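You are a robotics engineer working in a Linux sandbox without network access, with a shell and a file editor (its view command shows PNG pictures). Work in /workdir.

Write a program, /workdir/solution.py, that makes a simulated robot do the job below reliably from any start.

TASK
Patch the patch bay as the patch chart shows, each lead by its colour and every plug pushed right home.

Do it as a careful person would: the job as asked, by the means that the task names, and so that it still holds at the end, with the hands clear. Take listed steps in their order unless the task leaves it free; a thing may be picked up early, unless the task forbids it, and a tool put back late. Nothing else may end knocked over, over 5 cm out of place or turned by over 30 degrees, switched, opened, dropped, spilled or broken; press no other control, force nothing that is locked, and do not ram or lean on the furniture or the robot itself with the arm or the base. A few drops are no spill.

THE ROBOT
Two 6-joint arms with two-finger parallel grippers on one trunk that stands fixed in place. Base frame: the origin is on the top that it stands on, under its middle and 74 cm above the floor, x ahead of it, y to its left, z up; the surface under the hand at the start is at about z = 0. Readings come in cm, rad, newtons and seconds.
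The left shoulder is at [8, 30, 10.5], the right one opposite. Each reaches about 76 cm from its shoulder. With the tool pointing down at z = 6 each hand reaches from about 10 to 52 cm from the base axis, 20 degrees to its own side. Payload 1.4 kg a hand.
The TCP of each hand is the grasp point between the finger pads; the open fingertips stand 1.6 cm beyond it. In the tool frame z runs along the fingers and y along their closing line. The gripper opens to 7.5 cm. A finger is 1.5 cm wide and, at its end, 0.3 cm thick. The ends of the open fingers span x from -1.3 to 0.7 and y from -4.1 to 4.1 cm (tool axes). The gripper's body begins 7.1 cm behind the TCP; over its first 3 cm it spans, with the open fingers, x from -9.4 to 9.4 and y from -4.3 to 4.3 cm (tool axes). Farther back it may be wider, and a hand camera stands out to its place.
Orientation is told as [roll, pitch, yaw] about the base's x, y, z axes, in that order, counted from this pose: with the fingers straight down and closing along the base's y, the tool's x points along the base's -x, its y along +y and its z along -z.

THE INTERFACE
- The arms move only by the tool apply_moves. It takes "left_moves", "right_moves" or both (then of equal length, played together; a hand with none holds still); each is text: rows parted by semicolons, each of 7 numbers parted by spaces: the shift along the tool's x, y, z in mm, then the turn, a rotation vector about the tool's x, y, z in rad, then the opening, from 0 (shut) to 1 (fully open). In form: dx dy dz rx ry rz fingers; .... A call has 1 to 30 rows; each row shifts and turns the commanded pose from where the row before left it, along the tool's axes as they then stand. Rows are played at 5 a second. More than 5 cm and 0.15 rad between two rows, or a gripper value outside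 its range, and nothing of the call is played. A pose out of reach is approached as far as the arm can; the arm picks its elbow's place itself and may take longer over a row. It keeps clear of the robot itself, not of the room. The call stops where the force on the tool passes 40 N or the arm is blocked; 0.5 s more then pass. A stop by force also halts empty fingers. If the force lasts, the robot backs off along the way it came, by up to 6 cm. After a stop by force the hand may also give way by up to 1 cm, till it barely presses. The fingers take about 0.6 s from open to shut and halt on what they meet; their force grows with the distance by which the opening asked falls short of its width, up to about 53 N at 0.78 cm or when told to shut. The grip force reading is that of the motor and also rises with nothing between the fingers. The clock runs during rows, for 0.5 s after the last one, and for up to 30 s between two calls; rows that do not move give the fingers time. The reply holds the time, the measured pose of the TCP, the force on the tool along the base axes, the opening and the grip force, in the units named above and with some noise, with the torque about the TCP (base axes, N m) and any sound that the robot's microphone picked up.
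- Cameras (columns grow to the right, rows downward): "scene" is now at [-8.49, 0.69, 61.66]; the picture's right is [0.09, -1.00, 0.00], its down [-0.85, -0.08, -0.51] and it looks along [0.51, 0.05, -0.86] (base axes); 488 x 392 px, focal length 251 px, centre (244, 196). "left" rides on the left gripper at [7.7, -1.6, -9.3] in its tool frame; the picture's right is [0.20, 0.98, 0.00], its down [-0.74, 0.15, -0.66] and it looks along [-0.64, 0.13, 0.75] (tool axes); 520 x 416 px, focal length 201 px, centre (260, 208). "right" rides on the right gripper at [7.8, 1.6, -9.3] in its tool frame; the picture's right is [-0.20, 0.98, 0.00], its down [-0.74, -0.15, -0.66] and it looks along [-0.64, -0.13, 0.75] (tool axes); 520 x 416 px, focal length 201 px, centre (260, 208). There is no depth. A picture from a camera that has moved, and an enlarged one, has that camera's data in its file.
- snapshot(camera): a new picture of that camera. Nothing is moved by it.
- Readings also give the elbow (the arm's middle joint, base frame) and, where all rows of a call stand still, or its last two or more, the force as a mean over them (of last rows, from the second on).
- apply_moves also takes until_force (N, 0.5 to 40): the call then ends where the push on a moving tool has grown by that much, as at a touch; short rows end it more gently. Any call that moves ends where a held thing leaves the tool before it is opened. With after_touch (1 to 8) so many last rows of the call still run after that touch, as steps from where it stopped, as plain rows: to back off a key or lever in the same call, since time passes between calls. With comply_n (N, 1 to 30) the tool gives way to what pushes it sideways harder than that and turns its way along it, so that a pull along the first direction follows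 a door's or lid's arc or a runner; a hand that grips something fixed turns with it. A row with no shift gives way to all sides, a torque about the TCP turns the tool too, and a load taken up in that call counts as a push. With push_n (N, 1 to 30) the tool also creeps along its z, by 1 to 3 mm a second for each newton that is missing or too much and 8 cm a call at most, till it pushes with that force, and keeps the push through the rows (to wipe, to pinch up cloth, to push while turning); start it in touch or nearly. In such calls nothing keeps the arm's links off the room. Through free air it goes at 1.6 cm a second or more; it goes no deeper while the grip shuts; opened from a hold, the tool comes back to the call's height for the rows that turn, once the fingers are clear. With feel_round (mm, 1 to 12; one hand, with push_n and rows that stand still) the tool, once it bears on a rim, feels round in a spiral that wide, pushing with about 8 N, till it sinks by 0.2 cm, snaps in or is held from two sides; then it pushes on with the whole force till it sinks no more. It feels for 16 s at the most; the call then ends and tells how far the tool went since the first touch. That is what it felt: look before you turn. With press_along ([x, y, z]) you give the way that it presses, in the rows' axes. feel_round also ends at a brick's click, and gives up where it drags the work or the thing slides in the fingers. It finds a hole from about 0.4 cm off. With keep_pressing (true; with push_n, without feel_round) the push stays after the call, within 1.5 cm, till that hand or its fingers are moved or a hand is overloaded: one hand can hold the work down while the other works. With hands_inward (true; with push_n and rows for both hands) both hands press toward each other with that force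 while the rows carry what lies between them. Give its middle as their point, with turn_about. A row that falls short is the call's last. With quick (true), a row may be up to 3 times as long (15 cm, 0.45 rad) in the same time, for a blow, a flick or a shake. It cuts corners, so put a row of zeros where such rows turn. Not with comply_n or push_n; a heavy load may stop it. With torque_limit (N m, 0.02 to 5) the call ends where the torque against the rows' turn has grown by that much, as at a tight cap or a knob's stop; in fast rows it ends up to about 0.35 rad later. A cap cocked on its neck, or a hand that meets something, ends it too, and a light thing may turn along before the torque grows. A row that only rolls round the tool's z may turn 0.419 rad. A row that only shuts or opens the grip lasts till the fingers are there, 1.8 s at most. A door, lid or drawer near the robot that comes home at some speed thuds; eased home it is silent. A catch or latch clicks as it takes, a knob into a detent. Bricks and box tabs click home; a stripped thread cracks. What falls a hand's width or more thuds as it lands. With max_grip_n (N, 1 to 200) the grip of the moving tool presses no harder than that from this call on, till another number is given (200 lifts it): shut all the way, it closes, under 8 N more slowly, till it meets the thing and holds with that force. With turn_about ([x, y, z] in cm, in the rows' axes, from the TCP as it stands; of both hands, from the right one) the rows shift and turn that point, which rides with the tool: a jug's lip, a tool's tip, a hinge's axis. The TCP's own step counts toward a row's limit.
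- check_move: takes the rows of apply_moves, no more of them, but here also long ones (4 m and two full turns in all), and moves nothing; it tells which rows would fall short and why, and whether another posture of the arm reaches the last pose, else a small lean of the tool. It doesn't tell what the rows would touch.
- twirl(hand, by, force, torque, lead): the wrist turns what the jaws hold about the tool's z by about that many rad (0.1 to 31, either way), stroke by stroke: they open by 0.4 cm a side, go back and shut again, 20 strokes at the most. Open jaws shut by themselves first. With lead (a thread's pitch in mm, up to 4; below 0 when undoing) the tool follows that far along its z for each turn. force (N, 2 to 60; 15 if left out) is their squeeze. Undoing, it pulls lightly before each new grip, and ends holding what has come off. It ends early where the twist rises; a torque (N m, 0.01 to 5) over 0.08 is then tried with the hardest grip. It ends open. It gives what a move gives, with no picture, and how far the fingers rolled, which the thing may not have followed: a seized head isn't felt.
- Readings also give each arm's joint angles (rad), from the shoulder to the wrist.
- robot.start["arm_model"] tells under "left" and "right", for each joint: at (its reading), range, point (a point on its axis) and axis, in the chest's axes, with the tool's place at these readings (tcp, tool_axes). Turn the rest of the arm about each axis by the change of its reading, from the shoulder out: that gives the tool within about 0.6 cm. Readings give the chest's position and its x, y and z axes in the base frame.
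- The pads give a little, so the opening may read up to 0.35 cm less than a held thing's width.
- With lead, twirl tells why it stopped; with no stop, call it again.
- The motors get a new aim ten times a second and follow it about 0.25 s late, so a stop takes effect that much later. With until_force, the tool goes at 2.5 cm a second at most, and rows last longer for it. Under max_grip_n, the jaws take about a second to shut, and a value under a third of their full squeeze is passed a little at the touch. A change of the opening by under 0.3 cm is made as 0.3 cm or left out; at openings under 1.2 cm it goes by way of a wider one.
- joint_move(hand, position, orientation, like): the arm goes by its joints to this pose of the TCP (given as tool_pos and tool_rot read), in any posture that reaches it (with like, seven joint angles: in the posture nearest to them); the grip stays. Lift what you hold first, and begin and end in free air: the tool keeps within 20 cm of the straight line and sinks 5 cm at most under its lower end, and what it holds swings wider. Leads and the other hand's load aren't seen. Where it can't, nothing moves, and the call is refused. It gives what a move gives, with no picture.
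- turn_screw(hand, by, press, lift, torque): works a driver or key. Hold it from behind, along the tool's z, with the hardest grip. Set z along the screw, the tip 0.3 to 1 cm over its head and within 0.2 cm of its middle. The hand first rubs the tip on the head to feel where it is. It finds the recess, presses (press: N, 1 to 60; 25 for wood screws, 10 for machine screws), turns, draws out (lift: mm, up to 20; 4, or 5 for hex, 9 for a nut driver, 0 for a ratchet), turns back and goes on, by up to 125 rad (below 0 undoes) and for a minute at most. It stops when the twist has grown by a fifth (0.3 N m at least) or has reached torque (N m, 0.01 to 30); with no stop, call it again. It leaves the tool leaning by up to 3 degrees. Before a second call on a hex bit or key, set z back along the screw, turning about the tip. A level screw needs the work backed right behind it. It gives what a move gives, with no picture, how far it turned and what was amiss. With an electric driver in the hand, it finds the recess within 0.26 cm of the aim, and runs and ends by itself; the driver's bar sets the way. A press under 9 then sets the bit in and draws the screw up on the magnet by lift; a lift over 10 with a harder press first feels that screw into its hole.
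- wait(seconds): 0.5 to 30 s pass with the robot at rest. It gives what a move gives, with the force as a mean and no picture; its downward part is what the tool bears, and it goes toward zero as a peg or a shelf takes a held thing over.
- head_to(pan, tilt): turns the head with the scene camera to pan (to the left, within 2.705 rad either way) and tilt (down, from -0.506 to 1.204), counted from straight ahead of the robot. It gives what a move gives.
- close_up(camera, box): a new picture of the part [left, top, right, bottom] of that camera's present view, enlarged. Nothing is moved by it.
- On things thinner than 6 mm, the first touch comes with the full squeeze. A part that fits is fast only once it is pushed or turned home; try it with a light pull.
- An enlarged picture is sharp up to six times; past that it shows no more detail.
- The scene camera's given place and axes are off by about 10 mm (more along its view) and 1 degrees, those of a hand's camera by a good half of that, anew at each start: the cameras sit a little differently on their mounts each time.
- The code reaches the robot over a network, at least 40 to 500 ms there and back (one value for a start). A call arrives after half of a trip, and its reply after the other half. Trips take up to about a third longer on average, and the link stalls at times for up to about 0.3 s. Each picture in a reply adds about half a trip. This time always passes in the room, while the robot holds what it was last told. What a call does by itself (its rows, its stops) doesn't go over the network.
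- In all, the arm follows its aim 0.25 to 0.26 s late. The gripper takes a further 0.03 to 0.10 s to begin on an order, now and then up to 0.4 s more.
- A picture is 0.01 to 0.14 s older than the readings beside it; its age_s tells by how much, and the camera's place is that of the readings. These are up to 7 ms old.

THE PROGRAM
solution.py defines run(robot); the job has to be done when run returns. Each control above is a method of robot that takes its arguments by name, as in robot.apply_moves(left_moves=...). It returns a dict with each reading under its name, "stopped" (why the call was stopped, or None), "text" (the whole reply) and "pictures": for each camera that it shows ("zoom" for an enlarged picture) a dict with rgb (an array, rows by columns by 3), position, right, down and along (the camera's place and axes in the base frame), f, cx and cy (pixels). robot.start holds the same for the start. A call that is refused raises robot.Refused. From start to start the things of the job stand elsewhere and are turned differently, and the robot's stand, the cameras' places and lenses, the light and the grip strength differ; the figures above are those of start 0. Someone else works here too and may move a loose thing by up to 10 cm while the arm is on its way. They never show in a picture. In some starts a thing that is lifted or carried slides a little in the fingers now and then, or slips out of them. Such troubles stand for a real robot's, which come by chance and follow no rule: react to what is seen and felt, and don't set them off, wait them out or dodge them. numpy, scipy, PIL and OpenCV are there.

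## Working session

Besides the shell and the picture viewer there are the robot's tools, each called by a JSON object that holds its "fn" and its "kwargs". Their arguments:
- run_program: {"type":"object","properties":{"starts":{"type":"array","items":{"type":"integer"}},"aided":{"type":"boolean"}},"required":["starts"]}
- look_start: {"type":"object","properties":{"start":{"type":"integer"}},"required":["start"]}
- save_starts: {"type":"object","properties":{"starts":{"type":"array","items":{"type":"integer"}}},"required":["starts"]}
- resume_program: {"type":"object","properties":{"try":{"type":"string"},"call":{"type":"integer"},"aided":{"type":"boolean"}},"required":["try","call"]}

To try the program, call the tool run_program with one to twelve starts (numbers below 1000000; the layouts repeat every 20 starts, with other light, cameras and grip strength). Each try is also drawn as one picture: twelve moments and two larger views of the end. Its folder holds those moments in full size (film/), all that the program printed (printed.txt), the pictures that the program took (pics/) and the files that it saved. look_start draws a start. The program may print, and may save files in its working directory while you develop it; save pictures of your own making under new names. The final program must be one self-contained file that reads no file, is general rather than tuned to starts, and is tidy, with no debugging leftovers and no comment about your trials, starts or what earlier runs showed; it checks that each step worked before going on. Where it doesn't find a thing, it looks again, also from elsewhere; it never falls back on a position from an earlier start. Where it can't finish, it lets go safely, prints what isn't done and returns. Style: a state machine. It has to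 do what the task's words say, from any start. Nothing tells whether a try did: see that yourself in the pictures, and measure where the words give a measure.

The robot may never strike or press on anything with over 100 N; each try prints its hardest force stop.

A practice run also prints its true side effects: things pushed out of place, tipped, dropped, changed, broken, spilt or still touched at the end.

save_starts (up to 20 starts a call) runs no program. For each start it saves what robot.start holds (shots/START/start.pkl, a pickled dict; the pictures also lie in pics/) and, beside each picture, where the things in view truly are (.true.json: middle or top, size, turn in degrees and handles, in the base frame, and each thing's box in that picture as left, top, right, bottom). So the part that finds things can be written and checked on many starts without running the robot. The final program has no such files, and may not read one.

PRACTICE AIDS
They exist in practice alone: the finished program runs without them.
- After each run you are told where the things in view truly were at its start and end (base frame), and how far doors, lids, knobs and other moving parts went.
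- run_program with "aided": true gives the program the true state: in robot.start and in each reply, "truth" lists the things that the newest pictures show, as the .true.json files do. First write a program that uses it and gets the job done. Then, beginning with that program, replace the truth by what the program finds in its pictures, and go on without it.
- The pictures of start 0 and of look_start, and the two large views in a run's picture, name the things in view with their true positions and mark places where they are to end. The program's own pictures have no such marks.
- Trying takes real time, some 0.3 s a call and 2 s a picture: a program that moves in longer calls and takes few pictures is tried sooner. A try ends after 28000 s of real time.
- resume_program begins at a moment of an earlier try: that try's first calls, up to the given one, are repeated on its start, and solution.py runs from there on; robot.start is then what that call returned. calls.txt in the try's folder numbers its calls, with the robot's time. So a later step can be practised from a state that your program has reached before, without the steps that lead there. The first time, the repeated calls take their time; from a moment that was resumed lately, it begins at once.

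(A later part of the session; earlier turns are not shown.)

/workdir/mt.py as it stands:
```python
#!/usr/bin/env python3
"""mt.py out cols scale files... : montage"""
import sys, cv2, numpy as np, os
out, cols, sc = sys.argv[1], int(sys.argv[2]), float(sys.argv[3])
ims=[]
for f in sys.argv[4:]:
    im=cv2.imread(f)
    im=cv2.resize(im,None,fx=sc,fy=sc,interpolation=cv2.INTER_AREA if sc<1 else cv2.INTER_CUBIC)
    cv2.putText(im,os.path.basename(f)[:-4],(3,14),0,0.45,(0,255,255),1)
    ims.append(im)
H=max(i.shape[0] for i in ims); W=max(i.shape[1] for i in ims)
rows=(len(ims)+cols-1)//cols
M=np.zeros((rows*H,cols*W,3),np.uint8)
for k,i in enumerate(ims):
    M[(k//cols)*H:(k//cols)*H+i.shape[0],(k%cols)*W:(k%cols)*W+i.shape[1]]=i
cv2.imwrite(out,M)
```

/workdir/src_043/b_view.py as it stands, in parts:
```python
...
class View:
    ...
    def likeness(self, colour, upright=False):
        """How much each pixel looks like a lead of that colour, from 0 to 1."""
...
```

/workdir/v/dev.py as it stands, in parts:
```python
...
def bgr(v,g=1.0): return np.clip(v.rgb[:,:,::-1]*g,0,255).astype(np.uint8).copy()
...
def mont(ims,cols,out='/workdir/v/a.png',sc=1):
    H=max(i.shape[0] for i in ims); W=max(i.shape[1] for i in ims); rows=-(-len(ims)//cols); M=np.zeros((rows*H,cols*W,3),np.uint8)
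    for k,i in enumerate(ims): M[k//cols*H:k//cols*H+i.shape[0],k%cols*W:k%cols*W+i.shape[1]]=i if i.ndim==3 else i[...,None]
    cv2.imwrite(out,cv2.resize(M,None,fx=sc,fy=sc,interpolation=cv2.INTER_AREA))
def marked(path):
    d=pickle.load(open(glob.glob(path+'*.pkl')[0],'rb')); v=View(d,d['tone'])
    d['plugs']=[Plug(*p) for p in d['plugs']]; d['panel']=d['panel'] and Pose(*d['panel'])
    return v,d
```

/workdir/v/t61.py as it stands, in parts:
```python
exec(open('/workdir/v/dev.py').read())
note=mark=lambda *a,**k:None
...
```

View /workdir/v/a.png

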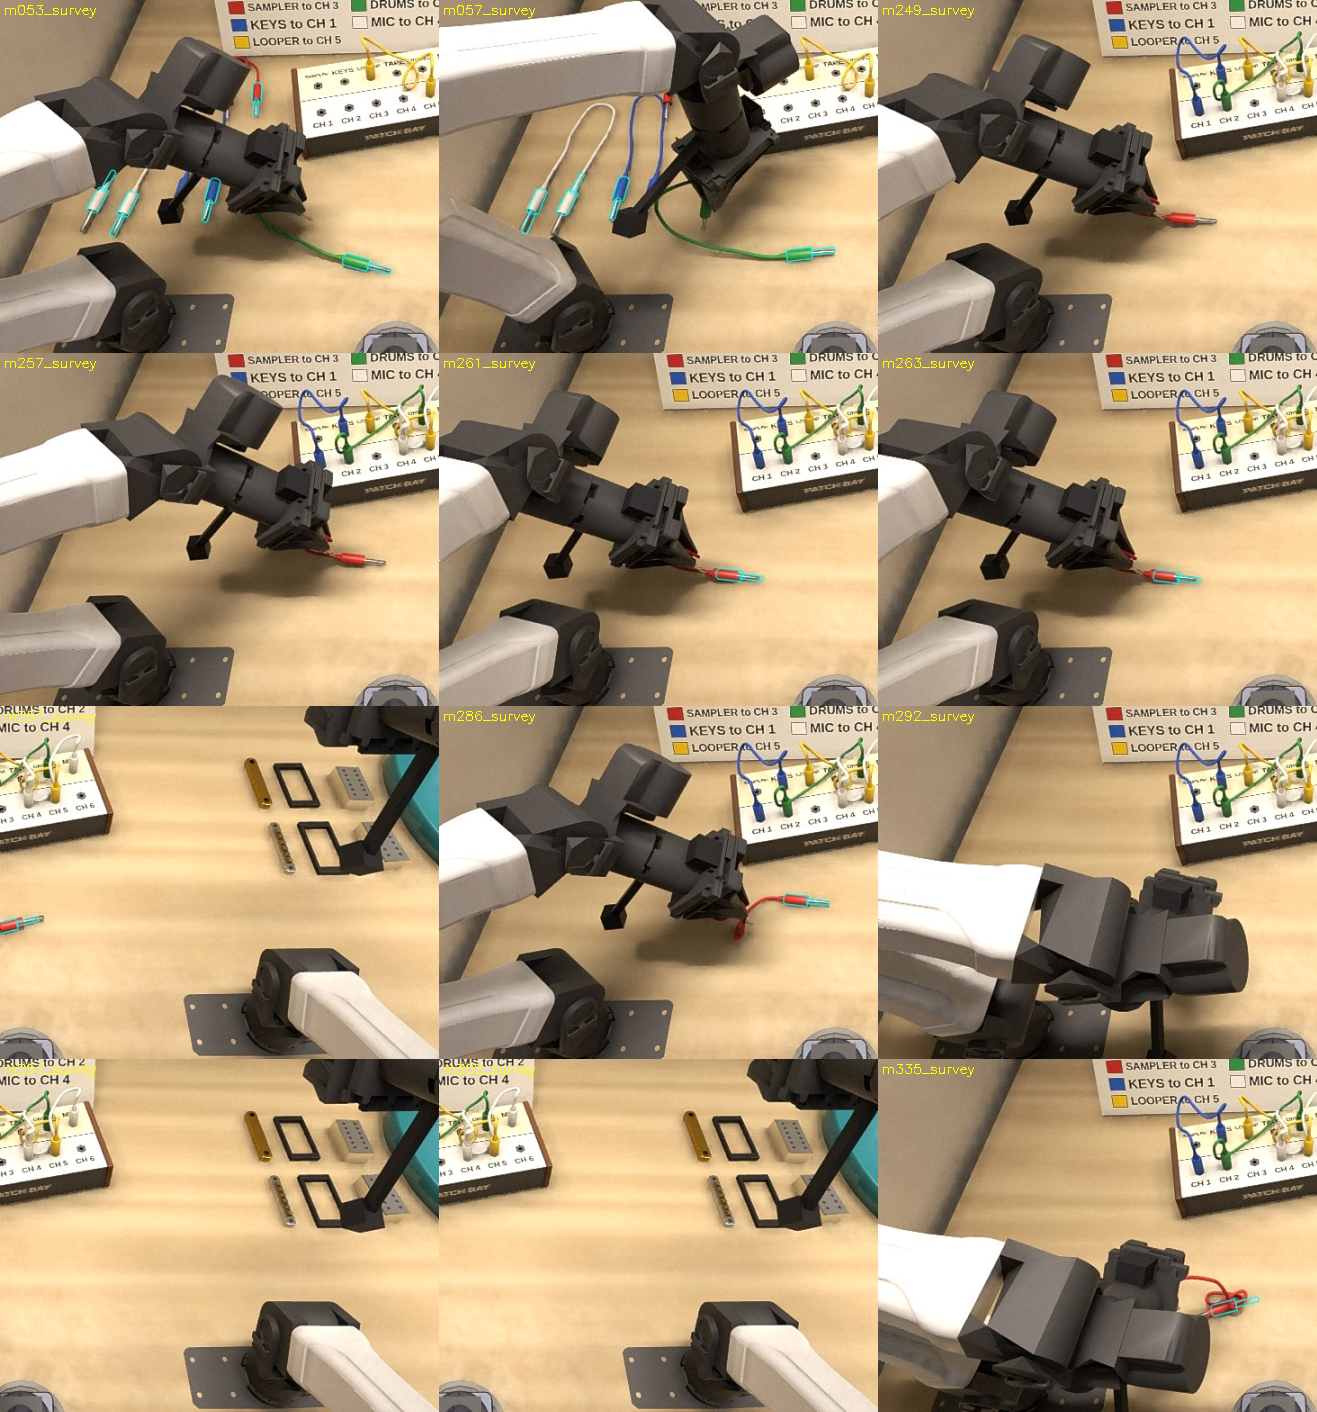

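```bash
cd /workdir && rm -f v/a.png && python mt.py v/a.png 3 0.9 runs/043_start128/m{004,236,238,241,243,266,268,272,301,310,315,321}_*.jpg; awk '/===== APPROACH red/{c++} c>=1' runs/043_start128/log.txt | grep "^=====\|^loose\|SETB\|NOTE" | cut -c1-150 | tail -60
```

```text
loose ((r (22.20 5.20 0.70) -22 0.98) (r (18.30 -0.90 0.70) 135 0.61))
===== APPROACH red (1 0) 1808.20
===== PICK red (1 0) 1819.80
===== OFFER red (1 0) 1829.40
===== TAKE red (1 0) 1833.80
===== DRAW red (1 0) 1879.70
loose ((r (14.70 8.20 0.70) -75 0.49))
===== APPROACH red (1 0) 1900.40
SETBACK APPROACH the red plug lies where the right hand cannot take it
===== RECOVER red (1 0) 1900.40
===== AIM red (1 0) 1904.10
===== ENTER red (0 0) 1911.90
===== PRESS red (0 0) 1922.90
===== RELEASE red (0 0) 1931.50
===== SURVEY red (0 0) 1938.80
loose ()
===== REVISIT red (0 0) 1942.90
===== PULL red (0 0) 1963.90
===== AIM red (0 0) 1971.20
===== ENTER red (0 0) 1977.90
===== PRESS red (0 0) 1991.70
===== RELEASE red (0 0) 2000.80
===== SURVEY red (0 0) 2009.20
loose ()
===== REVISIT red (0 0) 2013.30
===== PULL red (0 0) 2036.50
===== AIM red (0 0) 2043.60
===== ENTER red (0 0) 2050.10
===== PRESS red (0 0) 2061.40
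===== RELEASE red (0 0) 2070.40
===== SURVEY red (0 0) 2078.50
loose ((r (39.40 18.10 0.70) 0 0.46))
===== REVISIT red (0 0) 2082.60
===== PULL red (0 0) 2106.10
===== AIM red (0 0) 2113.50
===== ENTER red (0 0) 2120.00
===== PRESS red (0 0) 2131.10
===== RELEASE red (0 0) 2140.20
===== SURVEY red (0 0) 2148.30
loose ()
===== REVISIT red (0 0) 2152.40
===== PULL red (0 0) 2175.80
===== AIM red (0 0) 2183.40
===== ENTER red (0 0) 2189.90
===== PRESS red (0 0) 2201.20
===== RELEASE red (0 0) 2205.50
===== SURVEY red (0 0) 2213.10
loose ((r (39.10 18.00 0.70) 172 0.57))
===== REVISIT red (0 0) 2217.10
===== PULL red (0 0) 2236.90
===== AIM red (0 0) 2244.20
===== ENTER red (0 0) 2250.60
===== PRESS red (0 0) 2278.40
===== RELEASE red (0 0) 2287.70
===== SURVEY red (0 0) 2295.20
loose ((r (37.70 19.60 0.70) 165 0.64))
===== APPROACH red (0 0) 2299.50
SETBACK APPROACH the red plug isn't where it was seen
===== RECOVER red (0 0) 2305.60
===== SURVEY red (0 0) 2315.40
```

View /workdir/v/a.png

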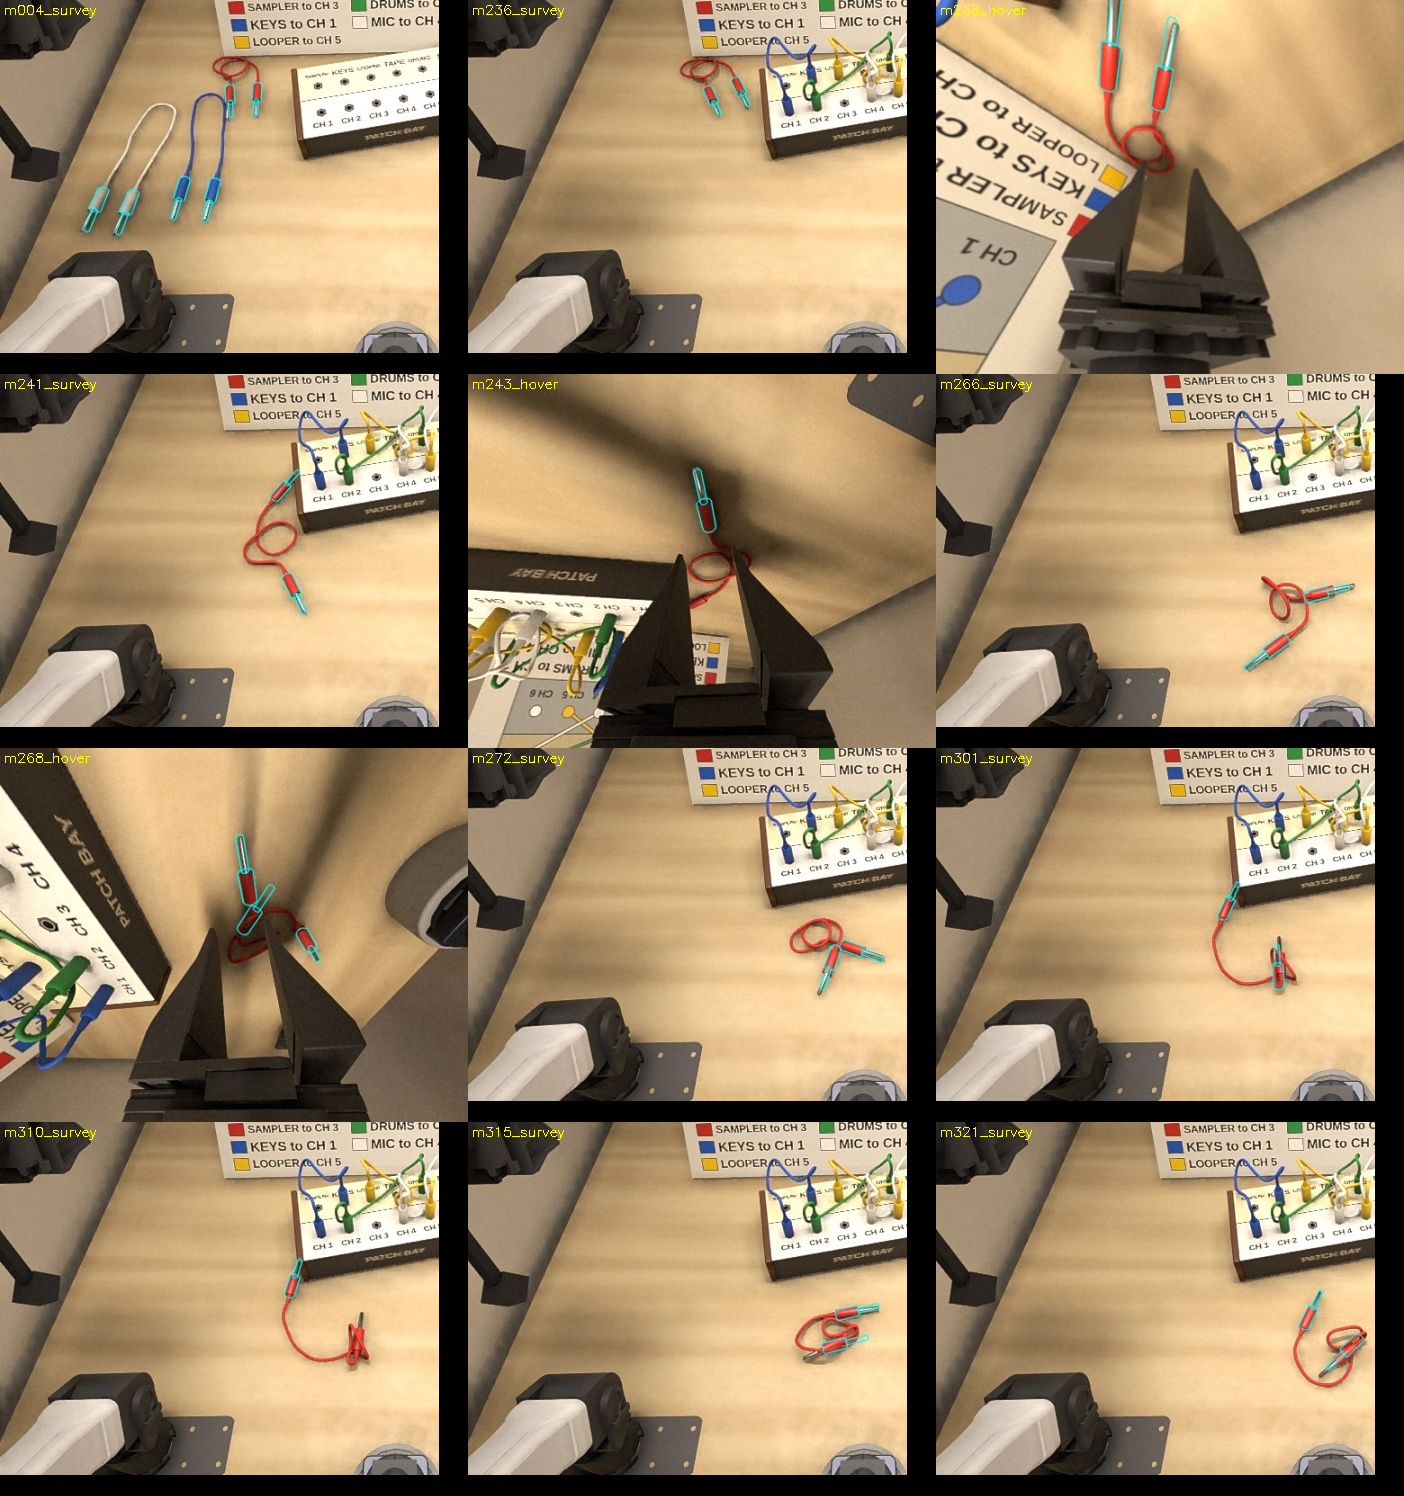

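```bash
cd /workdir && cat > v/t63.py <<'EOF'
exec(open('/workdir/v/dev.py').read())
ims=[]
for n in sys.argv[3:]:
    v,d=marked('runs/%s/m%s'%(sys.argv[1],n)); like=v.likeness(sys.argv[2])
    m=(like>0.6).astype(np.uint8); k,lab,st,c=cv2.connectedComponentsWithStats(cv2.dilate(m,np.ones((9,9),np.uint8)))
    x,y,w,h,_=st[1+np.argmax(st[1:,4])]; s=max(w,h)//2+8; cx,cy=x+w//2,y+h//2
    M=np.array([[200/s,0,200-cx*200/s],[0,200/s,200-cy*200/s]])
    im=cv2.warpAffine(bgr(v,1.5),M,(400,400),flags=cv2.INTER_CUBIC); cv2.putText(im,n,(5,15),0,.5,(255,255,255)); ims.append(im)
mont(ims,4)
EOF
rm -f v/a.png; python v/t63.py 043_start128 red 004 238 239 241 266 268 272 274 286 301 303 308 315 317 321 335
```

```text
(no output)
```

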